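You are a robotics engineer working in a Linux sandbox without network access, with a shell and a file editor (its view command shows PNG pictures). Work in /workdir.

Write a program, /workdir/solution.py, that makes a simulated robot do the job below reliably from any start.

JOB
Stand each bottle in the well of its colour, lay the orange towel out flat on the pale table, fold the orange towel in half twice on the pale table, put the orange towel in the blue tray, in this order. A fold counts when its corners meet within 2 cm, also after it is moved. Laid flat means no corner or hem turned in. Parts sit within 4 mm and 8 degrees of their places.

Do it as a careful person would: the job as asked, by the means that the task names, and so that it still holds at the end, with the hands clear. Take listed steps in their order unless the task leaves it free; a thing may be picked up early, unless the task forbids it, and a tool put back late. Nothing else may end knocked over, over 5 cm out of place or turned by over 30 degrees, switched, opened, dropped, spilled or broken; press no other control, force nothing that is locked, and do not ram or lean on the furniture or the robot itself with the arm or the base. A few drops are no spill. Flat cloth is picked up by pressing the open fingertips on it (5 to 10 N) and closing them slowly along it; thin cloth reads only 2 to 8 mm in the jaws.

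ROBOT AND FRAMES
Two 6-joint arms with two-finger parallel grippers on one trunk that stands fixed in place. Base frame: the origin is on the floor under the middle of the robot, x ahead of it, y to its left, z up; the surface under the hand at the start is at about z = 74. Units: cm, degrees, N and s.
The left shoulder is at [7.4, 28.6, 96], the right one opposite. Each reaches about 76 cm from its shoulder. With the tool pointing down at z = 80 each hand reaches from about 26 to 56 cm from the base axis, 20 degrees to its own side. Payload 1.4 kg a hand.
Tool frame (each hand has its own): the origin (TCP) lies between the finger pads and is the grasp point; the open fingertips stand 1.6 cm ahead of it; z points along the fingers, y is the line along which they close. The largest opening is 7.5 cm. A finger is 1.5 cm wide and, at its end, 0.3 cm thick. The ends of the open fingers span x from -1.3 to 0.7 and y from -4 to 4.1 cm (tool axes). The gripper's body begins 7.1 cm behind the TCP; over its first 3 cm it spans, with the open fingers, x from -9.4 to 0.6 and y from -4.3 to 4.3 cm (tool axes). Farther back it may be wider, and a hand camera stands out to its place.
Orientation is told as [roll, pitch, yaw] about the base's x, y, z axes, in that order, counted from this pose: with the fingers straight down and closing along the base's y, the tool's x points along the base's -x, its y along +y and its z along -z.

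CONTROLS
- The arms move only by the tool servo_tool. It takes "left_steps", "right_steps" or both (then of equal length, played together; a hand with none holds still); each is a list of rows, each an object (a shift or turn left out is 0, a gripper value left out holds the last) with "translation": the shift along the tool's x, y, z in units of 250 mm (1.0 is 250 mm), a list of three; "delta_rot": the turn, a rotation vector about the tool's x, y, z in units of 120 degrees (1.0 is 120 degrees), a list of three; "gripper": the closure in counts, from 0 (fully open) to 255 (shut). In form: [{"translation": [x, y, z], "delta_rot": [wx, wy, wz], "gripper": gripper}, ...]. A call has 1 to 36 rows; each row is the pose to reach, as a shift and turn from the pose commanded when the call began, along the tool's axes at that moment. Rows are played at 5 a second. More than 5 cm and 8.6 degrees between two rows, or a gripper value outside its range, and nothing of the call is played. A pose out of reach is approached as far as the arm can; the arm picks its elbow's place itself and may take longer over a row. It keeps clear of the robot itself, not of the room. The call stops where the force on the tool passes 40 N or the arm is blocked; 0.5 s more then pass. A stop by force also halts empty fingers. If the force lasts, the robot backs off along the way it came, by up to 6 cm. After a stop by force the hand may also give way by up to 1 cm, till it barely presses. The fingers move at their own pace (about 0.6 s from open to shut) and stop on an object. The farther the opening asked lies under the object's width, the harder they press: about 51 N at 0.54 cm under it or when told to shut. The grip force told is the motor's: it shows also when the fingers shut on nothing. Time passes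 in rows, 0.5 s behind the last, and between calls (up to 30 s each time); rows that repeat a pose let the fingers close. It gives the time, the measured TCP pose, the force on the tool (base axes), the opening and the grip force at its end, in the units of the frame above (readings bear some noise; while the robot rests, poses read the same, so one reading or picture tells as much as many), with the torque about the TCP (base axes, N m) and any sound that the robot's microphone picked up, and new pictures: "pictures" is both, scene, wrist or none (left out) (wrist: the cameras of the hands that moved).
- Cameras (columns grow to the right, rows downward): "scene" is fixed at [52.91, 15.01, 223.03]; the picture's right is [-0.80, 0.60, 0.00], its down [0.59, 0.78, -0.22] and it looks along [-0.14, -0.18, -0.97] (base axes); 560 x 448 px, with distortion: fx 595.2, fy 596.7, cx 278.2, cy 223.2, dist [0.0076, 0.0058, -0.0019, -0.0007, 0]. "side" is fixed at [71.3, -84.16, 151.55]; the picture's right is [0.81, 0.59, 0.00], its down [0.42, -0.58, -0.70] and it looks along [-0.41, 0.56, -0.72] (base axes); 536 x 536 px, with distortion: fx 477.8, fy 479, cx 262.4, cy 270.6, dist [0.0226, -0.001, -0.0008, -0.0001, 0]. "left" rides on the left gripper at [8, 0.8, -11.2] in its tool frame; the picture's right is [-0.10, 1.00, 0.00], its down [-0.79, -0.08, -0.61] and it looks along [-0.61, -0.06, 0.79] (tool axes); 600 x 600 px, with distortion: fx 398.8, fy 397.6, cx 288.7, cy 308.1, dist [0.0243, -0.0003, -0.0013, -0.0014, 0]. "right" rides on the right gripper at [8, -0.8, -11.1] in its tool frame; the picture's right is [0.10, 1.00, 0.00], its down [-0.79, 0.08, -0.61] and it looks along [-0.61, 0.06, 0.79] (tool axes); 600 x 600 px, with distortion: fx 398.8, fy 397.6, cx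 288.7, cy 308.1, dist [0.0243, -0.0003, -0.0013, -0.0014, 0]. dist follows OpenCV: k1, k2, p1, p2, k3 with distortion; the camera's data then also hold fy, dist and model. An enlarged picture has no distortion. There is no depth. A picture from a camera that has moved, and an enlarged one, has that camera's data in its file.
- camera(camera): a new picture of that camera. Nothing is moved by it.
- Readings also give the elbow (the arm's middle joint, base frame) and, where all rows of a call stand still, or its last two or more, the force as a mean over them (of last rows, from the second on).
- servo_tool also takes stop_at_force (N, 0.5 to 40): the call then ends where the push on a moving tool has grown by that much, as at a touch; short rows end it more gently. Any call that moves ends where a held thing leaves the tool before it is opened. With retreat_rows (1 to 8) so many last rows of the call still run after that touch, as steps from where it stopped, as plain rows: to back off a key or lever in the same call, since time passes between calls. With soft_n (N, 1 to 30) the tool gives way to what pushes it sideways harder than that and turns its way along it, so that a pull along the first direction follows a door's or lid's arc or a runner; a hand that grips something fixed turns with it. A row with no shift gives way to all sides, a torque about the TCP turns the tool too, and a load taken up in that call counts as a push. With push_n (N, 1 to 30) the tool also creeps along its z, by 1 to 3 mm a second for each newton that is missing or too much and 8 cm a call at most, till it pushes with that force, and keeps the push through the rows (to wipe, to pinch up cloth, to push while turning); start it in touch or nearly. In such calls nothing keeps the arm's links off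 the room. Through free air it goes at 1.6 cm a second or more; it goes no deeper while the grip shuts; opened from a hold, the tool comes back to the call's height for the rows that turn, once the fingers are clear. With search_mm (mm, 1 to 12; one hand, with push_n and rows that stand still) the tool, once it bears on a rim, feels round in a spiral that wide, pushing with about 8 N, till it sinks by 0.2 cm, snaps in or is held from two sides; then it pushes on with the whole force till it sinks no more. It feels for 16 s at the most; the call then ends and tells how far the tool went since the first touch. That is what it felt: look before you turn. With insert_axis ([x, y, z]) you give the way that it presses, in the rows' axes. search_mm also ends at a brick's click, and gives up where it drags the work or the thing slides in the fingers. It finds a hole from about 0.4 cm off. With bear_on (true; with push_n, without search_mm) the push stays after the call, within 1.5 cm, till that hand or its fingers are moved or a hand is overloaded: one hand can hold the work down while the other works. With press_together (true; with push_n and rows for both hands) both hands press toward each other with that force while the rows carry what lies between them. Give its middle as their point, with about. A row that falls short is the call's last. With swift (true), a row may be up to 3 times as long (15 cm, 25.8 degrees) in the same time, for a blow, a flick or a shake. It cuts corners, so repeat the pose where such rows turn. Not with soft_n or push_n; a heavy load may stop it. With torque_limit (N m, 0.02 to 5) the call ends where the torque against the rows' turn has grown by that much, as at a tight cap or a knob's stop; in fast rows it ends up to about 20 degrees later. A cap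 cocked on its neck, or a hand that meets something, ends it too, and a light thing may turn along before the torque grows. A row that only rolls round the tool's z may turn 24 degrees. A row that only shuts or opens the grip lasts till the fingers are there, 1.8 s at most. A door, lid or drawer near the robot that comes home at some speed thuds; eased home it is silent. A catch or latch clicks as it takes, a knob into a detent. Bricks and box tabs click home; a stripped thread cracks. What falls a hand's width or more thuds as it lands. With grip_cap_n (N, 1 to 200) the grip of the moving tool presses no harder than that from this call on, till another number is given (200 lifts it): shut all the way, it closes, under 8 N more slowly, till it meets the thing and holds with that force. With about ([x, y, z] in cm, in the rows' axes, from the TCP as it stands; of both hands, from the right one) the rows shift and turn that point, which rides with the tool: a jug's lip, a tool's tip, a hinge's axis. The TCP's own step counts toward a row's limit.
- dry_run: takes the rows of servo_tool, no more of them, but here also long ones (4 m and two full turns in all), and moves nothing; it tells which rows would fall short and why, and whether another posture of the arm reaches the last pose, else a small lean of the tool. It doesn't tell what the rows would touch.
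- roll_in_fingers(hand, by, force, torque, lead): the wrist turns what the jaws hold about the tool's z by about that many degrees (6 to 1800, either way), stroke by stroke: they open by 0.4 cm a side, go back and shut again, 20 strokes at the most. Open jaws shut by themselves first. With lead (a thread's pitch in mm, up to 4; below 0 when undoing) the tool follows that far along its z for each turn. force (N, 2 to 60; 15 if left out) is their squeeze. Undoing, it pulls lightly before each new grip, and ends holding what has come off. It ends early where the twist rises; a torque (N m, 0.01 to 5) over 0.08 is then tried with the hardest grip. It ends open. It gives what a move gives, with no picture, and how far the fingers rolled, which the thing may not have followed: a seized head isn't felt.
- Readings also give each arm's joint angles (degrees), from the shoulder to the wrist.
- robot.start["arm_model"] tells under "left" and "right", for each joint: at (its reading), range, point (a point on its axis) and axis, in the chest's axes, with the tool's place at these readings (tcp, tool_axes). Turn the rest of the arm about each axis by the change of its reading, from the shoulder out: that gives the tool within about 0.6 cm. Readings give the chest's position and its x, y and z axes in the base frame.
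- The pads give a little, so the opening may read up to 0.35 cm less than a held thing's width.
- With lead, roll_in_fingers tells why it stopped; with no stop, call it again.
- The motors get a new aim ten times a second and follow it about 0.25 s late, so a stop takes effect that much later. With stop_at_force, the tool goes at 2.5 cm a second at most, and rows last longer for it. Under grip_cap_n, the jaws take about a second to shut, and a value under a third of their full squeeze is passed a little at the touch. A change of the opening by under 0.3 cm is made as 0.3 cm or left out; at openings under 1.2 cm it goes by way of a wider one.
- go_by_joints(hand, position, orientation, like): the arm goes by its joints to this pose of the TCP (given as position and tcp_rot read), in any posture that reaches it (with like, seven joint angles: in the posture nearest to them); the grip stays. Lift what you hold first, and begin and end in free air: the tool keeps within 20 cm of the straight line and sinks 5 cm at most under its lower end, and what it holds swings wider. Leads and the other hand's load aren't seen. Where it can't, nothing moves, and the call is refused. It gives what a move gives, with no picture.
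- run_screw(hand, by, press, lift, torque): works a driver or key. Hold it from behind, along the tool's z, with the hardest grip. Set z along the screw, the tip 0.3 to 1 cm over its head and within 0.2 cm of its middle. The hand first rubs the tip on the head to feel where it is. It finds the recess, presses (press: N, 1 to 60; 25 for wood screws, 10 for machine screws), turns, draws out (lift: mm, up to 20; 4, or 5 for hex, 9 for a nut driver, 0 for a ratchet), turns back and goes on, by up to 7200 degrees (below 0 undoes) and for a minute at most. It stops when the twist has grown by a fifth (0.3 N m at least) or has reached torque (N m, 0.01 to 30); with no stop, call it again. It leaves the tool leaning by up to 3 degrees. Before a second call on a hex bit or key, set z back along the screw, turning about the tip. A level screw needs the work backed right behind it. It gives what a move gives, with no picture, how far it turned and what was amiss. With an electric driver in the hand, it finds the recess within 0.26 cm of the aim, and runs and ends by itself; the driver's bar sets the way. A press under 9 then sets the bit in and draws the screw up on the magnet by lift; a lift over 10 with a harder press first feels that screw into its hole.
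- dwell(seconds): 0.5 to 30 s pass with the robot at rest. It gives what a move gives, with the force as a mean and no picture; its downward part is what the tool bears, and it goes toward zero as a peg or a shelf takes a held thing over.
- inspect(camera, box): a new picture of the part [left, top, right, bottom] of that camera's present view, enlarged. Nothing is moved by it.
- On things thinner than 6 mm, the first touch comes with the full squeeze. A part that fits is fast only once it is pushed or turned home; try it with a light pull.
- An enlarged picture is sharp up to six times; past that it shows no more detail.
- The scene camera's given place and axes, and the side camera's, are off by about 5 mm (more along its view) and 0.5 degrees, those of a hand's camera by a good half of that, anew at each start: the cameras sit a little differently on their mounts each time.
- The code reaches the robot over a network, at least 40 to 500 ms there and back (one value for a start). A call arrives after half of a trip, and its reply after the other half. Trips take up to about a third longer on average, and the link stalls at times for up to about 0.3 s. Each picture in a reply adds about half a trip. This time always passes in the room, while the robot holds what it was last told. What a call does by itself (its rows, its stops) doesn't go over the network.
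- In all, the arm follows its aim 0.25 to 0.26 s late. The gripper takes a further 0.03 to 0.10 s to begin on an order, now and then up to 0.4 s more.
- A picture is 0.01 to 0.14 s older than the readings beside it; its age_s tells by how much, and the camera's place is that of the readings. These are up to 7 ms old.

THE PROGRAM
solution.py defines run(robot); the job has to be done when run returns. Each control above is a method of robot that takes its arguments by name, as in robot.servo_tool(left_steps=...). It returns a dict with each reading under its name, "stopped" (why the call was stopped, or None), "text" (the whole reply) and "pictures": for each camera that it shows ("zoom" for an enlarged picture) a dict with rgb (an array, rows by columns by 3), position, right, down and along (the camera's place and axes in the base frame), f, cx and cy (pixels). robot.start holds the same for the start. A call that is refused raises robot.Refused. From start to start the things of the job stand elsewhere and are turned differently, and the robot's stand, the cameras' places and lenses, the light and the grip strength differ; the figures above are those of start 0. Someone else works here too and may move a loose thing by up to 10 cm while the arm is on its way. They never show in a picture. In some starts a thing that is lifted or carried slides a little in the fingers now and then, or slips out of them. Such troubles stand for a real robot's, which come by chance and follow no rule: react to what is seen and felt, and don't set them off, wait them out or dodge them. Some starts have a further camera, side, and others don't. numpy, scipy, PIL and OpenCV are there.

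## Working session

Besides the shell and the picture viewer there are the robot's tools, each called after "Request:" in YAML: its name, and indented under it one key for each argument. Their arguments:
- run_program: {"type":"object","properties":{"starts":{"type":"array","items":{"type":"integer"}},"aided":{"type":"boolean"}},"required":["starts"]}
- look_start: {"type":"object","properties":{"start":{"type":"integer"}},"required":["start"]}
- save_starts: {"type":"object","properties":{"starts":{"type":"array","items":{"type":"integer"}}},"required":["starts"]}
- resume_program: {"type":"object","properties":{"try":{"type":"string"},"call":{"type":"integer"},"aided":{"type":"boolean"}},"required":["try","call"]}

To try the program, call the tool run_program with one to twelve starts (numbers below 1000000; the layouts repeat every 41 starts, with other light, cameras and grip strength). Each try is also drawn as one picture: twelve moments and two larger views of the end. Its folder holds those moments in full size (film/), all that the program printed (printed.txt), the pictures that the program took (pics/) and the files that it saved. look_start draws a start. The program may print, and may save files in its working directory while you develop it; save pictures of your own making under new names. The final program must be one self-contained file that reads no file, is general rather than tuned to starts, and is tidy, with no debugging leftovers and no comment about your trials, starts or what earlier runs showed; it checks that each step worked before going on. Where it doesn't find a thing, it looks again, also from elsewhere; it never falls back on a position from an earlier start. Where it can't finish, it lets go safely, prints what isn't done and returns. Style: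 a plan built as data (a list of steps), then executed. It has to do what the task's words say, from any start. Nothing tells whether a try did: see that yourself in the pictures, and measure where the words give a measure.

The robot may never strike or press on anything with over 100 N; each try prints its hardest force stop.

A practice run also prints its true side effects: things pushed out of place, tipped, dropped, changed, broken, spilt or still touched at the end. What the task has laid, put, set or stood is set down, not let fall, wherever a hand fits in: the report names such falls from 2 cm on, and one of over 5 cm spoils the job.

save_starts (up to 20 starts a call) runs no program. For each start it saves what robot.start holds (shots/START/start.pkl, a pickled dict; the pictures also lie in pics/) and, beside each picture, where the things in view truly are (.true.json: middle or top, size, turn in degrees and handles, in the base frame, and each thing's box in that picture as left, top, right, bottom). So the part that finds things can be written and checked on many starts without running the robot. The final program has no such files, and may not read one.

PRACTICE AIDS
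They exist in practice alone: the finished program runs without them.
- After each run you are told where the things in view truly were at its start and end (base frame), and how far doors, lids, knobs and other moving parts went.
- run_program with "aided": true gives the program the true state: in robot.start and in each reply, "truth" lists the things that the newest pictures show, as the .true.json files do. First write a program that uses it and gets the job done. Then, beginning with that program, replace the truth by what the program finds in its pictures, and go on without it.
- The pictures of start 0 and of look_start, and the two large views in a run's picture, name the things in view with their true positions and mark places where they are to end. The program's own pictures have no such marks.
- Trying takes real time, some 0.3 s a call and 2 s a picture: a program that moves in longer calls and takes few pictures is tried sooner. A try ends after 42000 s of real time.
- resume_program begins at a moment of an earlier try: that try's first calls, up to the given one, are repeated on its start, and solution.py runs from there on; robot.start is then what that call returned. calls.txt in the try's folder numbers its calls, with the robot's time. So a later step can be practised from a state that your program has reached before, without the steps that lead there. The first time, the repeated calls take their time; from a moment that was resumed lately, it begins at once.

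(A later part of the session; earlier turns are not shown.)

```bash
cd /workdir && sed -n 255,325p src/p8_towel.py && cat src/p7_cloth.py
```

```text
    span = max(0.54 * length, 19)
    drop = np.sqrt(max(length ** 2 - span ** 2, 0))
    first, last = (station(SIDEWAYS, shifted(lane, HANDS[high] * (6 - span / 2) * lane.R[:, 1]), 15,
                           [HANG_HEIGHT - 4 - drop * (hand != high) for hand in HANDS], span, 0, 60)
                   for high in highs)
    level = station(SIDEWAYS, lane, 13, HANG_HEIGHT - 4 - drop / 2, max(length, span), 0, 60)
    carry(rig, [first, level], room.obstacles(), speed=18)  #dbg
    dbg_side(rig, 32)  #dbg
    carry(rig, [last], room.obstacles(), speed=18); dbg_side(rig, 32); return  #dbg
    carry(rig, [first, level, last], room.obstacles(), speed=18)


# Speed, rest and places (ahead, height) that lay a hanging towel away from the robot. Its free end
# has to touch down slowly and at a flat angle, or the hem gets tucked under.
LAYING_AWAY = [(12, 4, [(1.5, 45.5)]), (6, 0, [(3, 44.5), (18, 37.5)]), (15, 0, [(26, 28), (33, 17), (37, 5)])]


def exchange_corner(rig, room, lane):
    """From the ends of a diagonal, move the right hand to the corner under it; gives its yaw or None."""
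    for speed, rest, places in LAYING_AWAY:
        carry(rig, [station(SIDEWAYS, lane, (9, ahead), (9, height + 1), 24, 0, 60) for ahead, height in places],
              room.obstacles(), speed=speed, rest=rest)
    let_go(rig, {"right": lane.R[:, 0]}, room.obstacles())
    spot = placed(lane, [8, -12, 0])
    for _ in range(2):
        rig.set_jaws(["right"], 5.0)
        raise_hands(rig, room.obstacles(), ["right"])
        clear_view(rig, spot + circle(12), room.obstacles(), ["right"])
        try:
            room.towel = find_towel(rig.look_around(spot, 26), partial(behind_arms, rig))
            dbg_side(rig)  #dbg
            rated = sorted((norm(corner.point - spot) / 2.5 + np.sqrt(min(corner.flaw, 25)), tuple(corner.point))
                           for corner in find_corners(room.towel) if norm(corner.point - spot) < 15)
            return take_tip(rig, room, lane, ["right"], [tip for _, tip in rated[:2]])[1]
        except Trouble:
            dbg("added hand:", sys.exc_info()[1])  #dbg
            check_hold(rig, ["left"])
    return None


def stretch(rig, room, lane, yaws):
    """Lift the towel and draw it taut between the hands; gives the span for that."""
    over, slack = partial(station, yaws, lane, 12), max(0.85 * hand_span(rig), 17)
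    carry(rig, [over(24, slack, -SPLAY, 60), over(42, slack, -10, 60)], room.obstacles())
    carry(rig, [over(42, 52, -35, 60)], room.obstacles(), stop_at_force=7)
    dbg("span", slack, hand_span(rig) - 0.7)  #dbg
    dbg_side(rig, 32)  #dbg
    return hand_span(rig) - 0.7


def take_short_edge(rig, room, lane, unfolding):
    """Go from corner to corner of the crumpled towel, up to a short edge; gives the yaws and span."""
    corners = sorted(find_corners(room.towel), key=lambda corner: corner.flaw)
    tips = [corner.point for corner in corners] + list(room.towel.points[::30])
    # With both fingertips on the cloth, a pinch takes the top layer alone and so undoes folds.
    high, _ = take_tip(rig, room, lane, HANDS, tips, 7.2 if unfolding else 4.3)
    for _ in range(7):
        hang(rig, room, lane, high)
        catch_lowest(rig, room, opposite(high))
        diagonal = hand_span(rig) > 46.5
        highs = high, "right" if diagonal else opposite(high)
        tip_over(rig, room, lane, highs)
        high = highs[1]
        if diagonal:
            high, yaws = "left", dict(SIDEWAYS, right=exchange_corner(rig, room, lane))
            span = stretch(rig, room, lane, yaws) if yaws["right"] else 0
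            if 20.5 < span < 31.5:
                return yaws, span
    raise Trouble("no short edge of the towel came to hand")


# ---------------------------------------------------------------- handling cloth

EMPTY_JAWS = 0.12
SPLAY = 36.0
TILTS = combinations(*[range(-105, 106, 15)] * 3).T
TILTS = TILTS[norm(TILTS) <= 106]
PLATE_BERTH = OWN_BODY[0]._replace(rounding=1.5)

# One finger pins the cloth at the anchor. The other starts outside it, lower by the tilt, and
# sweeps along the bearing inward. Without drift, both sweep toward each other.
Pinch = namedtuple("Pinch", "anchor inward opening tilt drift", defaults=[1])


def best_pair(poses, costs):
    """The least cost for one or both hands, and the pose or row of poses that each takes for it."""
    if len(poses) == 1:
        (hand, total), = costs.items()
        return total.min(), {hand: chosen(poses[hand], total.argmin())}
    few = {hand: np.argsort(costs[hand])[:90] for hand in HANDS}
    (left, radii), (right, _) = (arm_balls(hand, chosen(poses[hand], few[hand]), HAND_ROOM)
                                 for hand in HANDS)
    gap = norm(left[:, None, ..., :7, None, :] - right[..., None, :7, :]) - radii[:7, None] - radii[:7]
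    total = (costs["left"][few["left"], None] + costs["right"][few["right"]]
             + tightness(gap.reshape(*gap.shape[:2], -1).min(-1)))
    picks = np.unravel_index(total.argmin(), total.shape)
    return total.min(), {hand: chosen(poses[hand], few[hand][k]) for hand, k in zip(HANDS, picks)}


def to_inner_finger(pinch, R):
    return R[..., 1] * np.sign(R[..., 1] @ heading(pinch.inward))[..., None]


def closed_to(pinch, pose, width):
    """The pose at which jaws that have closed to this width keep to the anchor and to the table."""
    drift = pinch.drift * (pinch.opening - width) / 2
    return shifted(pose, drift * to_inner_finger(pinch, pose.R) * [1, 1, -1])


def plan_pinches(rig, pinches, obstacles, freedom, then=None):
    """The cost and the hands' poses for their pinches.

    freedom tells how far the jaws may turn, and then gives each hand a motion that is to follow.
    """
    off, flip, lean = combinations(freedom * np.arange(-2, 3) / 1.5, (90, -90), range(-36, 43, 6))
    poses, costs, obstacles = {}, {}, obstacles + [PLATE_BERTH]
    for hand, pinch in pinches.items():
        R = (attitude(pinch.inward + flip + off, 0, -np.sign(flip) * pinch.tilt)
             @ turn_by(np.outer(lean, [0, -1, 0])))
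        tips = pinch.anchor - pinch.opening / 2 * to_inner_finger(pinch, R)
        # A leaning finger stands on one corner of its end.
        tips += 0.5 * R[..., 0] * np.clip(3 * R[:, 2:, 0], -1, 1)
        poses[hand] = low = tip_pose(tips, R)
        other = rig.arms[opposite(hand)].aim if len(pinches) == 1 else None
        costs[hand] = (off / freedom) ** 2 + (lean / 25) ** 2 + sum(
            awkwardness(rig, hand, shifted(low, z * UP), obstacles, pinch.opening, other) / 2
            for z in (0, 7, TRAVEL_Z - pinch.anchor[2]))
        if then:
            later = awkwardness(rig, hand, joined(then[hand], low), obstacles)
            change = np.hypot(np.subtract.outer(off + flip, off + flip), np.subtract.outer(lean, lean))
            costs[hand] += np.minimum((later + (change / 20) ** 2).min(1), 30)
    return best_pair(poses, costs)


def hover(rig, poses, obstacles, opening):
    """Bring open hands a little over their poses, from above."""
    approach(rig, {hand: aloft(pose) for hand, pose in poses.items()}, obstacles, opening=opening)
    rig.travel({hand: [shifted(pose, z * UP) for z in (7, 5)] for hand, pose in poses.items()})


def gather(rig, pinches, poses):
    """Press open fingertips on the cloth, and close them along it."""
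    first = next(iter(poses))
    opening = pinches[first].opening
    widths = np.r_[[opening] * 4, np.arange(opening, 1.2, -0.5), 0]
    # Rows in which a hand stands still would each wait for the fingers.
    ways = {hand: [shifted(closed_to(pinches[hand], pose, width), 0.12 * (1 - k % 2) * pose.R[:, 0])
                   for k, width in enumerate(widths)] for hand, pose in poses.items()}
    down = unit(sum(-UP @ pose.R for pose in poses.values()))
    if rig.move(ways, opening=widths, push_n=6, insert_axis=down.tolist()):
        rig.set_jaws(poses, 0.0, push_n=6, insert_axis=down.tolist())


def pinch_cloth(rig, pinches, poses, together=False):
    """Pinch cloth up from above; gives the point of it that each hand pinned."""
    rig.travel({hand: [shifted(pose, z * UP) for z in (2.5, 1, 0)] for hand, pose in poses.items()},
               loaded=True)
    for group in [poses] if together else [{hand: pose} for hand, pose in poses.items()]:
        gather(rig, pinches, group)
    pinned = {hand: rig.arms[hand].tip for hand in poses}
    rig.travel({hand: [Pose(rig.arms[hand].pose.p + 3.5 * UP, pose.R)]
                for hand, pose in poses.items()}, speed=8)
    check_hold(rig, poses)
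    return pinned


def holding(rig):
    return [hand for hand, arm in rig.arms.items() if EMPTY_JAWS < arm.opening < 3]


def check_hold(rig, hands):
    for hand in hands:
        if hand not in holding(rig):
            raise Trouble(f"the {hand} hand holds no cloth")


def pursue(rig, ways, **options):
    """Lead hands through their waypoints, going on where a pose between two of them falls short."""
    hand = next(iter(ways))
    for _ in range(4):
        path = stacked([rig.arms[hand].aim] + ways[hand]).p
        stopped = rig.move(ways, **options)
        if stopped != OUT_OF_REACH:
            break
        away = norm(path - rig.arms[hand].pose.p)
        passed = np.argmin(away[:-1] + away[1:] - norm(np.diff(path, axis=0)))
        ways = {name: way[passed:] for name, way in ways.items()}
    return stopped


def carry(rig, stations, obstacles, pitching=0.5, **options):
    """Lead held cloth through stations.

    A station is ({hand: the fingertip's place with the tool's axes}, how far these may turn).
    pitching is what a turn about the line between the hands costs, as against other turns.
    """
    poses = {hand: arm.aim for hand, arm in rig.arms.items()}
    ways, obstacles = {hand: [] for hand in stations[0][0]}, obstacles + [PLATE_BERTH]
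    for tips, freedom in stations:
        between = unit(tips["left"].p - tips["right"].p) if len(tips) > 1 else np.zeros(3)
        turned = (norm(TILTS) ** 2 + (pitching - 1) * (TILTS @ between) ** 2) / freedom ** 2
        choices, costs = {}, {}
        for hand, tip in tips.items():
            choices[hand] = tip_pose(tip.p, turn_by(TILTS) @ tip.R)
            motion = norm(inverse(hand, choices[hand]) - inverse(hand, poses[hand]))
            other = None if len(tips) > 1 else poses[opposite(hand)]
            costs[hand] = (turned + (motion / 120) ** 2
                           + awkwardness(rig, hand, choices[hand], obstacles, other=other))
        cost, best = best_pair(choices, costs)
        dbg("  carry", [(h[0], tips[h].p, turn_vector(best[h].R @ tips[h].R.T).round()) for h in tips], cost)  #dbg
        if np.isinf(cost):
            raise Trouble("the cloth cannot be carried there")
        poses.update(best)
        for hand in tips:
            ways[hand].append(best[hand])
    stopped = pursue(rig, ways, loaded=len(ways) > 1, **options)
    if stopped and (stopped == OUT_OF_REACH or "stop_at_force" not in options):
        raise Trouble(stopped)
    check_hold(rig, ways)


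def station(yaws, line, ahead, height, span, splay, freedom, lean=0.0):
    """Hands over a line on the table; splay turns their jaws toward the corners' diagonals.

    ahead and height are for both hands alike, or else pairs for the left and the right one.
    """
    places = dict(zip(HANDS, np.transpose(np.broadcast_arrays(ahead, [span / 2, -span / 2], height))))
    return {hand: Pose(placed(line, places[hand]),
                       line.R @ turn("y", -lean) @ attitude(yaw + HANDS[hand] * splay))
            for hand, yaw in yaws.items()}, freedom


def yaw_to_cloth(pinch, pose):
    return 90 * np.sign(wrapped(yaw_of(pose.R) - pinch.inward))


def let_go(rig, outward, obstacles, dabs=()):
    """Open the jaws with the inner fingers at rest, and leave each the way that its hem points.

    On their way these fingers dab the hem down, at the given distances.
    """
    aims, widths = {hand: rig.arms[hand].aim for hand in outward}, np.arange(1.5, 5.6)

    def leg(hand, width, along, rise):
        aim = aims[hand]
        drift = aim.R[:, 1] * np.sign(aim.R[:, 1] @ outward[hand])
        pose = shifted(aim, drift * (width - 0.5) / 2 + along * outward[hand] + rise * UP)
        lowest = placed(pose, FINGERTIP)[2] - abs(drift[2]) * width / 2
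        return shifted(pose, max(TABLE_Z + 0.9 - lowest, 0) * UP)

    def room_along(hand, way):
        return min(clearance(hand, stacked(way), obstacles + [PLATE_BERTH], widths[-1]).min(), 0.3)

    rig.move({hand: [leg(hand, w, 0, 0) for w in widths] for hand in aims}, opening=widths, loaded=True)
    # A hem that is to be dabbed at its very end is first left free to spring open.
    path = [(0, 2.2), (dabs[0] - 1, 1)] if dabs and dabs[0] > 1 else []
    path += [(at + 0.2 * k, rise) for at in dabs for k, rise in enumerate((0.2, -1.1, -1.1, 0.3))]
    path += [(dabs[-1] + 1, 2), (dabs[-1] + 1.2, 4)] if dabs else [(0.6, 0.3), (1, 2), (1.5, 4)]
    rig.move({hand: max(([leg(hand, widths[-1], share * along, rise) for along, rise in path]
                         for share in (1, 0.5, 0)), key=partial(room_along, hand)) for hand in aims},
             speed=8, loaded=True)
    raise_hands(rig, obstacles, outward)
```

```bash
cd /workdir && cat src/p9_job.py src/p6_towel_see.py src/dbg.py src/tt.py src/all.py
```

```text
# ---------------------------------------------------------------- the job

# act makes one attempt and looks at its outcome, done judges that outcome, recover makes ready for
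# another attempt after a mishap, and needs is the step whose outcome this one builds on.
Step = namedtuple("Step", "name act done recover attempts needs")


def recover_bottles(rig, room):
    if not holds_bottle(rig, room):
        room.held = None
        rig.set_jaws(HANDS, 3.9, grip_cap_n=200)
    survey_bench(rig, room)
    if room.held:
        park_bottle(rig, room)


def recover_towel(rig, room):
    """Lay down whatever cloth the hands still hold, and look at it afresh."""
    hands = holding(rig)
    if hands:
        lane, arms = plan_lane(room.obstacles())[1], rig.arms
        tips = np.array([arms[hand].tip for hand in hands])
        for hand in set(HANDS) - set(hands):
            rig.set_jaws([hand], 5.0)
            raise_hands(rig, room.obstacles(), [hand])
        drop = tips[:, 2].max() - TABLE_Z - 3.5
        with contextlib.suppress(Trouble):
            if drop > 20 and len(hands) == 1:
                make_way(rig, opposite(hands[0]), room.obstacles())
            way = placed(lane, [30, 0, 0]) - tips.mean(0) if drop > 20 else 0
            carry(rig, [({hand: Pose(at_height(tip + way * along, tip[2] - drop * down), arms[hand].aim.R)
                          for hand, tip in zip(hands, tips)}, 40) for along, down in ((0.7, 0.3), (1, 1))],
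                  room.obstacles(but=["tray"]), speed=12)
    rig.set_jaws(HANDS, 5.0)
    survey_towel(rig, room)


def build_plan():
    """The steps of the job, in their order."""
    ready = Step("calibrate the arms and the cameras", calibrate, lambda room: room.calibrated,
                 lambda rig, room: raise_hands(rig, []), 3, None)
    bench = Step("find the bottles' holder", survey_bench, lambda room: room.holder,
                 recover_bottles, 3, ready)
    bottles = Step("stand each bottle in its well", seat_next_bottle, all_seated,
                   recover_bottles, 30, bench)
    found = Step("find the towel and the tray", survey_towel, lambda room: room.towel and room.tray,
                 recover_towel, 3, bottles)
    roomy = Step("make room for the towel", make_room, lambda room: room.tray and spare_room(room) > 3.6,
                 recover_towel, 2, found)
    flat = Step("lay the towel out flat", flatten_towel, lies_flat, recover_towel, 30, found)
    halved = Step("fold the towel in half", halve_towel, is_halved, recover_towel, 8, flat)
    turned = Step("turn the halved towel", turn_towel, is_turned, recover_towel, 10, halved)
    quartered = Step("fold the towel in half again", partial(fold_towel, fold=SECOND_FOLD), is_quartered,
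                     recover_towel, 8, turned)
    stowed = Step("put the towel in the tray", put_in_tray, is_stowed, recover_towel, 8, quartered)
    tidy = Step("put the tray back", lambda rig, room: push_tray(rig, room, -room.tray_shift),
                lambda room: abs(room.tray_shift) < 2, recover_towel, 3, None)
    return [ready, bench, bottles, found, roomy, flat, halved, turned, quartered, stowed, tidy]


def carry_out(rig, room, step):
    """Attempt a step until it is done, making good the steps that it builds on if need be."""
    while not step.done(room):
        if room.tries[step.name] >= step.attempts or step.needs and not carry_out(rig, room, step.needs):
            return False
        room.tries[step.name] += 1
        dbg("STEP", step.name, room.tries[step.name]); dbg_cap()  #dbg
        for action in (step.act, step.recover, step.recover, step.recover):
            try:
                action(rig, room)
                break
            except Trouble as trouble:
                print(f"{step.name}: {trouble}")
                dbg("TROUBLE", trouble)  #dbg
    return True


def run(robot):
    rig, room, undone = Rig(robot), Room(), []
    for step in build_plan():
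        if step.needs in undone or not carry_out(rig, room, step):
            undone.append(step)
    print("Not done: " + "; ".join(step.name for step in undone) if undone else "The job is done.")

# ---------------------------------------------------------------- seeing the towel

TOWEL_LENGTH, TOWEL_WIDTH, LAYER = 44.8, 29.8, 0.6
# Points of the outline, anticlockwise and a quarter of a cm apart, and which of them are truly
# the towel's edge rather than that of the picture or of an arm.
Outline = namedtuple("Outline", "points sure")
# inward halves the corner; flaw is near 0 where it is square and sharp, with straight sides.
Corner = namedtuple("Corner", "point inward angle flaw")
# Corners and sides run anticlockwise from the near left; ragged is the outline's distance from them.
Sheet = namedtuple("Sheet", "pose corners sides ragged")


def find_towel(view, hidden, height=LAYER):
    """The towel's outline in a view; hidden tells which points of the table cannot be seen."""
    orange = coloured(view, "orange")
    parts = patches(morph(mask_from_above(view, orange, TABLE), cv2.MORPH_OPEN, 3), 900)
    if not parts:
        raise Trouble("the orange towel is not in sight")
    extent = TABLE.point(np.argwhere(parts[0]))
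    grid = Grid(extent.min(0) - 5, extent.max(0) + 5, 0.08)
    mask = morph(mask_from_above(view, orange, grid, TABLE_Z + 0.7 * height), cv2.MORPH_OPEN, 2)
    contours = cv2.findContours(mask.astype(np.uint8), cv2.RETR_EXTERNAL, cv2.CHAIN_APPROX_NONE)[0]
    points = smoothed(grid.point(max(contours, key=cv2.contourArea)[:, 0, ::-1]), 2)
    along = np.r_[0, np.cumsum(norm(np.diff(points, axis=0)))]
    points = np.stack([np.interp(np.arange(0, along[-1], 0.25), along, v) for v in points.T], -1)
    beside = points + 0.7 * unit(np.cross(np.roll(points, -2, 0) - np.roll(points, 2, 0), UP))
    on_wood = minimum_filter1d(sample(wooden(view), view.pixel(beside)), 7, mode="wrap") > 0.9
    return Outline(points, view.shows(points, 4) & (on_wood | ~hidden(points)))


def smoothed(loop, sigma):
    return gaussian_filter1d(loop, sigma, axis=0, mode="wrap")


def area_within(points):
    return np.cross(points, np.roll(points, -1, 0))[:, 2].sum() / 2


def find_corners(outline):
    """All places where the outline juts out."""
    loop = smoothed(outline.points, 1.2)
    near, middle, far = (np.array([np.roll(loop, -k, 0), np.roll(loop, k, 0)]) for k in (4, 10, 16))
    sides = unit(far - near)
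    angle = (bearing(sides[1]) - bearing(sides[0])) % 360
    bent = norm(np.cross(middle - near, sides)).sum(0)
    blunt = norm(np.cross(outline.points - near, sides)).sum(0)
    flaw = ((angle - 88) / 15) ** 2 + (bent / 0.2) ** 2 + (np.maximum(blunt - 0.25, 0) / 0.3) ** 2
    jut = (bearing(middle[1] - loop) - bearing(middle[0] - loop)) % 360
    peaks = ((jut == minimum_filter1d(jut, 21, mode="wrap")) & (jut < 155)
             & minimum_filter1d(outline.sure, 17, mode="wrap"))
    inward = unit(np.cross(UP, middle[0] - middle[1]))
    return [Corner(outline.points[k], inward[k], angle[k], flaw[k]) for k in np.flatnonzero(peaks)]


def sight_lowest(view, top):
    """The line of sight to the lowest point of the towel, which hangs from top."""
    column = np.vstack([at_height(top + circle(14), z) for z in (TABLE_Z + 5, top[2])])
    mask = coloured(view, "orange") & hull_mask(view.rgb.shape, view.pixel(column))
    parts = patches(morph(mask, cv2.MORPH_OPEN, 3), 1500)
    if not parts:
        raise Trouble("the hanging towel is not in sight")
    rays = unit(view.ray(np.argwhere(parts[0])[:, ::-1]))
    dbg_lowest(view, mask, unit(rays[rays[:, 2] < rays[:, 2].min() + 0.015].mean(0)))  #dbg
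    return view.pose.p, unit(rays[rays[:, 2] < rays[:, 2].min() + 0.015].mean(0))


def nearest_points(first, second):
    """The point on each of two lines where they pass each other."""
    (a, u), (b, v) = first, second
    along = np.linalg.lstsq(np.c_[u, -v], b - a, rcond=None)[0]
    return a + along[0] * u, b + along[1] * v


def edge_between(left, right):
    """A frame in the middle of an edge, with its y toward the left end."""
    return frame(at_height((left + right) / 2, TABLE_Z), bearing(left - right) - 90)


def fit_sheet(outline):
    """The four-sided figure that is nearest to an outline."""
    facing = (cv2.minAreaRect(outline.points[:, :2].astype(np.float32))[2] + 45) % 90 - 45
    corners = outline.points[(outline.points @ heading(facing + 135 + 90 * np.arange(4)).T).argmax(0)]
    sides = np.roll(corners, -1, 0) - corners
    inside = np.cross(unit(sides), outline.points[:, None] - corners)[..., 2].min(1)
    facing = bearing(sides[1] - sides[3] + np.cross(UP, sides[0] - sides[2]))
    return Sheet(frame(corners.mean(0), facing), corners, norm(sides), abs(inside).max())


def find_far_edge(outline, near, width):
    """The frame of the edge that stays on the table while the one at near is lifted."""
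    points = outline.points[outline.sure]
    points = points[local(near, points)[:, 0] > 12]
    if len(points) < 40:
        raise Trouble("the towel's far edge is not in sight")
    guess = Pose(placed(near, [np.percentile(local(near, points)[:, 0], 85), 0, 0]), near.R)
    points = points[local(guess, points)[:, 0] > -9]
    spread = np.array([5, 2, 0, 0, 0, 8])

    def misses(values):
        seen = local(moved(guess, values * spread), points)
        return np.r_[np.maximum(seen[:, 0], abs(seen[:, 1]) - width / 2) / 0.3, values]

    return moved(guess, spread * least_squares(misses, np.zeros(6), loss="soft_l1").x)


def find_crease(outline, far, width, depths):
    """How much farther than depths a crease lies from the far edge, at its left and right end."""
    x, y = local(far, outline.points[outline.sure])[:, :2].T
    behind = -x - np.interp(-y, [-width / 2, width / 2], depths)
    along = (abs(behind) < 3) & (abs(y) < width / 2 - 2)
    if along.sum() < 16:
        return np.zeros(2)

    def misses(line):
        return np.r_[(line[0] + line[1] * y - behind)[along] / 0.3, line[1] / 0.01]

    middle, slope = least_squares(misses, [0, 0], loss="soft_l1").x
    dbg("crease", along.sum(), middle + slope * width * np.array([0.5, -0.5]))  #dbg
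    return middle + slope * width * np.array([0.4, -0.4])



# ---- development only
import pickle, traceback, sys, time
np.set_printoptions(precision=2, suppress=True, linewidth=220)
_LOG = open('log.txt', 'w', buffering=1)
_S = dict(n=0, t=0, truth={}, views=0, last=None)
def _f(x): return round(float(x), 2) if isinstance(x, (float, np.floating)) else x
def dbg(*a): print('[%d %.0fs]' % (_S['n'], _S['t']), *map(_f, a), file=_LOG)
def dbg_move(rig, hand, goal, reply, options):
    arm = rig.arms[hand]
    dbg('   mv', hand[0], 'tip', arm.tip, 'err', arm.read.p - goal.p, norm(turn_vector(goal.R.T @ arm.read.R)), 'F', arm.force, 'w', arm.opening, options or '', reply['stopped'] or '',
        [l for l in reply['text'].split('\n') if not l.startswith(('left_', 'right_', 'chest', 'time', 'left joints', 'right joints', 'stopped in'))] or '')
def dbg_view(rig, view, name):
    _S['views'] += 1
    view.id = _S['n']
    with open('views.pkl', 'ab') as f:
        pickle.dump(dict(n=_S['n'], name=name, jpg=cv2.imencode('.jpg', view.rgb, [1, 97, cv2.IMWRITE_JPEG_SAMPLING_FACTOR, cv2.IMWRITE_JPEG_SAMPLING_FACTOR_444])[1], K=view.K, pose=tuple(view.pose), balance=view.balance, truth=dict(_S['truth']),
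                         tools={h: tuple(a.pose) for h, a in rig.arms.items()}, openings={h: a.opening for h, a in rig.arms.items()}), f)
def dbg_img(name, rgb): cv2.imwrite('d%03d_%s.jpg' % (_S['n'], name), np.ascontiguousarray(rgb[..., ::-1]))
def truth(name): return _S['truth'].get(name)
def _take_truth(reply):
    for t in reply.get('truth') or []: _S['truth'][t['name']] = t
_call = Rig.call
def _logged(self, control, **k):
    _S['n'] += 1
    reply = _call(self, control, **k)
    _S['t'] = reply.get('time', _S['t']); _S['last'] = reply
    _take_truth(reply)
    return reply
Rig.call = _logged
def save_cal(rig):
    pickle.dump(dict(errors={h: a.errors for h, a in rig.arms.items()}, scene=tuple(rig.scene.pose), balance=rig.balance), open('cal.pkl', 'wb'))
def dbg_bottle(view, mask, pose, room):
    im = view.rgb.copy(); im[morph(mask, cv2.MORPH_GRADIENT, 1) & mask] = (0, 255, 255)
    cv2.polylines(im, [cv2.convexHull(np.round(view.pixel(placed(pose, BOTTLE))).astype(np.int32))], True, (255, 0, 255), 1)
    for w in WELLS: cv2.polylines(im, [np.round(np.clip(view.pixel(placed(room.holder.pose, w + circle(2.125))), -9000, 9000)).astype(np.int32)], True, (0, 0, 0), 1)
    dbg_img('b', im)

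def _true_towel():
    t = truth('orange towel')
    if not t: return ''
    c = np.array(t['own_corners'])
    return ('TRUE', c.ravel(), 'top', t['top_z'], 'open', t['lies_open'], 'gaps03,12,01,23', np.array([norm((c[a] - c[b])[:2]) for a, b in ((0, 3), (1, 2), (0, 1), (2, 3))]))
def dbg_towel(room):
    s = fit_sheet(room.towel)
    dbg('TOWEL area', area_within(room.towel.points), 'at', s.pose.p[:2], bearing(s.pose.R[:, 0]), 'sides', s.sides, 'ragged', s.ragged, 'flaws', [round(c.flaw, 1).item() for c in find_corners(room.towel)])
    dbg('     ', *_true_towel())
PICS = False
def dbg_side(rig, r=24):
    if not PICS or _S.get('side') is False: return
    try:
        if 'side' not in _S: _S['side'] = rig.call('camera', camera='side')['pictures']['side']
        p = np.mean([rig.arms[h].tip for h in holding(rig) or HANDS], axis=0); p[2] = (p[2] + 74) / 2
        v = View.of(_S['side']); px = v.pixel(p + circle(r)); c = px.mean(0); s = max(np.ptp(px, axis=0).max() / 2, 45)
        c = np.clip(c, s, np.array(v.rgb.shape[1::-1]) - s)
        dbg_img('side', rig.call('inspect', camera='side', box=[int(c[0] - s), int(c[1] - s), int(c[0] + s), int(c[1] + s)])['pictures']['zoom']['rgb'])
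        dbg('     ', *_true_towel())
    except Trouble: _S['side'] = False
def dbg_hold(rig, side=False):
    if not PICS: return
    for h in holding(rig): rig.hand_view(h)
    if side: dbg_side(rig, 18)
    else: dbg('     ', *_true_towel())
CAP = 900
class Capped(Exception): pass
def dbg_cap():
    if _S['t'] > CAP: raise Capped
_run, _calibrate = run, calibrate
def calibrate(rig, room): _calibrate(rig, room); save_cal(rig)
def run(robot):
    _take_truth(robot.start)
    try: _run(robot)
    except Capped: print('capped')
def dbg_lowest(view, mask, ray):
    im = view.rgb.copy(); im[morph(mask, cv2.MORPH_GRADIENT, 1) & mask] = (0, 255, 255)
    cv2.circle(im, tuple(int(v) for v in view.pixel(view.pose.p + 20 * ray)), 9, (255, 0, 255), 2)
    dbg_img('low', im[::-1, ::-1])
PICS=True;CAP=420
def all_seated(room): return True
CAP=800
```

```bash
cd /workdir && cat dev/ed.py && cat > /tmp/e.py <<'EOF'
import sys; sys.path.insert(0,'dev')
from ed import *
sub('p8_towel','''# How corners are pinched: how far from the near edge, and how far the jaws are turned and tilted.''','''# How corners are pinched: how far from the near edge, and how far the jaws are open, turned and tilted.''')
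sub('p8_towel','''Grip = namedtuple("Grip", "layers depth splay tilt")
SINGLE, DOUBLE = Grip(1, 3.5, SPLAY, 1.5), Grip(2, 4.6, 12.0, 7.0)''','''Grip = namedtuple("Grip", "layers depth opening splay tilt")
SINGLE, DOUBLE = Grip(1, 3.5, 5.8, SPLAY, 1.5), Grip(2, 4.6, 6.7, 12.0, 6.5)''')
sub('p8_towel','''- side * grip.splay, 5.8, grip.tilt)''','''- side * grip.splay, grip.opening, grip.tilt)''')
sub('p8_towel','''    hover(rig, poses, room.obstacles(), 5.8)
''','''    hover(rig, poses, room.obstacles(), grip.opening)
''')
sub('p8_towel','''    dbg_hold(rig)  #dbg
    return ({hand: yaw_to_cloth(pinches[hand], poses[hand]) for hand in HANDS},''','''    dbg_hold(rig)  #dbg
    if grip.layers > 1 and min(arm.opening for arm in rig.arms.values()) < 0.42:
        raise Trouble("a layer of the towel was left behind")
    return ({hand: yaw_to_cloth(pinches[hand], poses[hand]) for hand in HANDS},''')
sub('p7_cloth','''    ahead and height are for both hands alike, or else pairs for the left and the right one.
    """
    places = dict(zip(HANDS, np.transpose(np.broadcast_arrays(ahead, [span / 2, -span / 2], height))))
    return {hand: Pose(placed(line, places[hand]),
                       line.R @ turn("y", -lean) @ attitude(yaw + HANDS[hand] * splay))''','''    ahead, height and lean are for both hands alike, or else pairs for the left and the right one.
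    """
    places = dict(zip(HANDS, np.transpose(np.broadcast_arrays(ahead, [span / 2, -span / 2], height, lean))))
    return {hand: Pose(placed(line, places[hand][:3]),
                       line.R @ turn("y", -places[hand][3]) @ attitude(yaw + HANDS[hand] * splay))''')
sub('p8_towel','OPENING, SKEW, LEAN = 5.0, 11.0, 56','OPENING, SKEW, LEAN = 5.0, 11.0, (67, 45)')
sub('p8_towel','''def is_quartered(room):
    return has_size(room, HALF_LENGTH, HALF_WIDTH) or has_size(room, HALF_WIDTH, HALF_LENGTH)''','''def is_quartered(room, ragged=2.4):
    return has_size(room, HALF_LENGTH, HALF_WIDTH, ragged) or has_size(room, HALF_WIDTH, HALF_LENGTH, ragged)''')
sub('p8_towel','return inside and is_quartered(room)','return inside and is_quartered(room, 4)')
EOF
python3 /tmp/e.py && python3 dev/build.py tt && cat dev/w.sh && ONLY=fold1,fold2 timeout 550 dev/w.sh
```

```text
import re
def sub(f,a,b):
    p='/workdir/src/'+f+'.py';s=open(p).read();assert s.count(a)==1,(f,a,s.count(a));open(p,'w').write(s.replace(a,b))
def fn(f,name,new):
    p='/workdir/src/'+f+'.py';s=open(p).read();m=re.search(r'^def %s\(.*?\n\n\n'%name,s,re.S|re.M);assert m,name
    open(p,'w').write(s[:m.start()]+(new.strip('\n')+'\n\n\n' if new else '')+s[m.end():])
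2579 lines
#!/bin/bash
export OMP_NUM_THREADS=1 OPENBLAS_NUM_THREADS=1; cd /workdir
(python3 dev/w1.py $(seq 0 14) > /tmp/a.txt 2>&1 & python3 dev/w1.py $(seq 15 29) > /tmp/b.txt 2>&1; wait); cat /tmp/a.txt /tmp/b.txt | awk '/!!/{n++; if(n<=2)print; next}{if(n||$0!~/\[\]/)print;n=0}' | cut -c1-200
0 0 gap 4.0 [ 23.8 -11. ] 4.0 [('fold2', 'a layer of the towel was left behind')] 48s sim 1s cpu
1 0 gap 5.9 [ 23.  -14.5] 0.0 [('fold2', 'a layer of the towel was left behind')] 50s sim 1s cpu
2 0 gap 4.5 [ 23.8 -13. ] -4.0 [('fold2', 'a layer of the towel was left behind')] 62s sim 2s cpu
3 0 gap 4.1 [ 23.8 -16.5] -4.0 [('fold2', 'a layer of the towel was left behind')] 66s sim 2s cpu
4 0 gap 5.8 [ 23. -12.] 0.0 [('fold2', 'a layer of the towel was left behind')] 50s sim 1s cpu
5 6 gap 4.6 [ 23. -15.] 0.0 [('fold2', 'a layer of the towel was left behind')] 50s sim 1s cpu
6 4.5 gap 4.8 [23.8 -6.5] -4.0 [('fold2', 'a layer of the towel was left behind')] 48s sim 1s cpu
7 0 gap 5.7 [ 23. -11.] 0.0 [('fold2', 'a layer of the towel was left behind')] 48s sim 1s cpu
8 10 gap 3.9 [ 23.8 -18.5] 4.0 [('fold2', 'a layer of the towel was left behind')] 60s sim 2s cpu
9 0 gap 5.8 [ 23.  -17.5] 0.0 [('fold2', 'a layer of the towel was left behind')] 60s sim 2s cpu
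10 0 gap 5.8 [23.  -9.5] 0.0 [('fold2', 'a layer of the towel was left behind')] 48s sim 1s cpu
11 0 gap 5.7 [ 23. -15.] 0.0 [('fold2', 'a layer of the towel was left behind')] 47s sim 1s cpu
12 6 gap 4.5 [ 23.8 -12.5] -4.0 [('fold2', 'a layer of the towel was left behind')] 47s sim 1s cpu
13 0 gap 4.7 [ 23.8 -12. ] -4.0 [('fold2', 'a layer of the towel was left behind')] 50s sim 1s cpu
14 6 gap 4.7 [ 23. -13.] 0.0 [('fold2', 'a layer of the towel was left behind')] 47s sim 1s cpu
15 0 gap 6.1 [ 23.  -11.5] 0.0 [('fold2', 'a layer of the towel was left behind')] 48s sim 1s cpu
16 0 gap 5.9 [23.  -6.5] 0.0 [('fold2', 'a layer of the towel was left behind')] 48s sim 1s cpu
17 0 gap 5.9 [23. -5.] 0.0 [('fold2', 'a layer of the towel was left behind')] 48s sim 1s cpu
18 0 gap 6.0 [ 23.  -16.5] 0.0 [('fold2', 'a layer of the towel was left behind')] 73s sim 2s cpu
19 0 gap 6.3 [23.  -4.5] 0.0 [('fold2', 'a layer of the towel was left behind')] 48s sim 1s cpu
20 6 gap 4.9 [ 23.  -16.5] 0.0 [('fold2', 'a layer of the towel was left behind')] 68s sim 2s cpu
21 0 gap 5.3 [23.  -8.5] 0.0 [('fold2', 'a layer of the towel was left behind')] 48s sim 1s cpu
22 0 gap 5.7 [ 23. -13.] 0.0 [('fold2', 'a layer of the towel was left behind')] 47s sim 1s cpu
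23 0 gap 5.5 [ 23.8 -19.5] -4.0 [('fold2', 'a layer of the towel was left behind')] 62s sim 2s cpu
24 4.5 gap 4.7 [ 23. -19.] 0.0 [('fold2', 'a layer of the towel was left behind')] 69s sim 2s cpu
25 0 gap 5.9 [23. -8.] 0.0 [('fold2', 'a layer of the towel was left behind')] 48s sim 1s cpu
26 3 gap 4.6 [ 23. -13.] 0.0 [('fold2', 'a layer of the towel was left behind')] 50s sim 1s cpu
27 4.5 gap 4.4 [24.6 -3.5] -8.0 [('fold2', 'a layer of the towel was left behind')] 54s sim 1s cpu
28 0 gap 5.5 [23. -8.] 0.0 [('fold2', 'a layer of the towel was left behind')] 48s sim 1s cpu
29 7.5 gap 5.1 [ 23.8 -14.5] 4.0 [('fold2', 'a layer of the towel was left behind')] 47s sim 1s cpu
```

```bash
cd /workdir && grep -n "0\.[34]" dev/w1.py dev/fake*.py 2>/dev/null | head; ls dev
```

```text
dev/fake.py:7:    def __init__(s,start): s.start=load(start);s.r={k:v for k,v in s.start.items() if k!='pictures'};s.t=0;s.hold=0.3
a.py
b1.py
build.py
c1.py
c2.py
c3.py
cal.pkl
col.py
common.py
dry.py
dry2.py
dry3.py
dry4.py
dry5.py
ed.py
f1.py
f2.py
f3.py
f4.py
fake.py
g.py
g2.py
g3.py
g4.py
h1.py
h2.py
h3.py
h4.py
h5.py
h6.py
k.sh
kin.py
l.sh
last.sh
lg.sh
m.py
mkres.py
mv.py
s.py
s1.py
sn.sh
sol.py
v.py
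w.sh
w1.py
x1.py
x2.py
x3.py
x4.py
x5.py
x6.py
```

```bash
cd /workdir && sed -i 's/s.hold=0.3/s.hold=0.5/' dev/fake.py && ONLY=fold1,fold2 timeout 550 dev/w.sh
```

```text
(no output)
```

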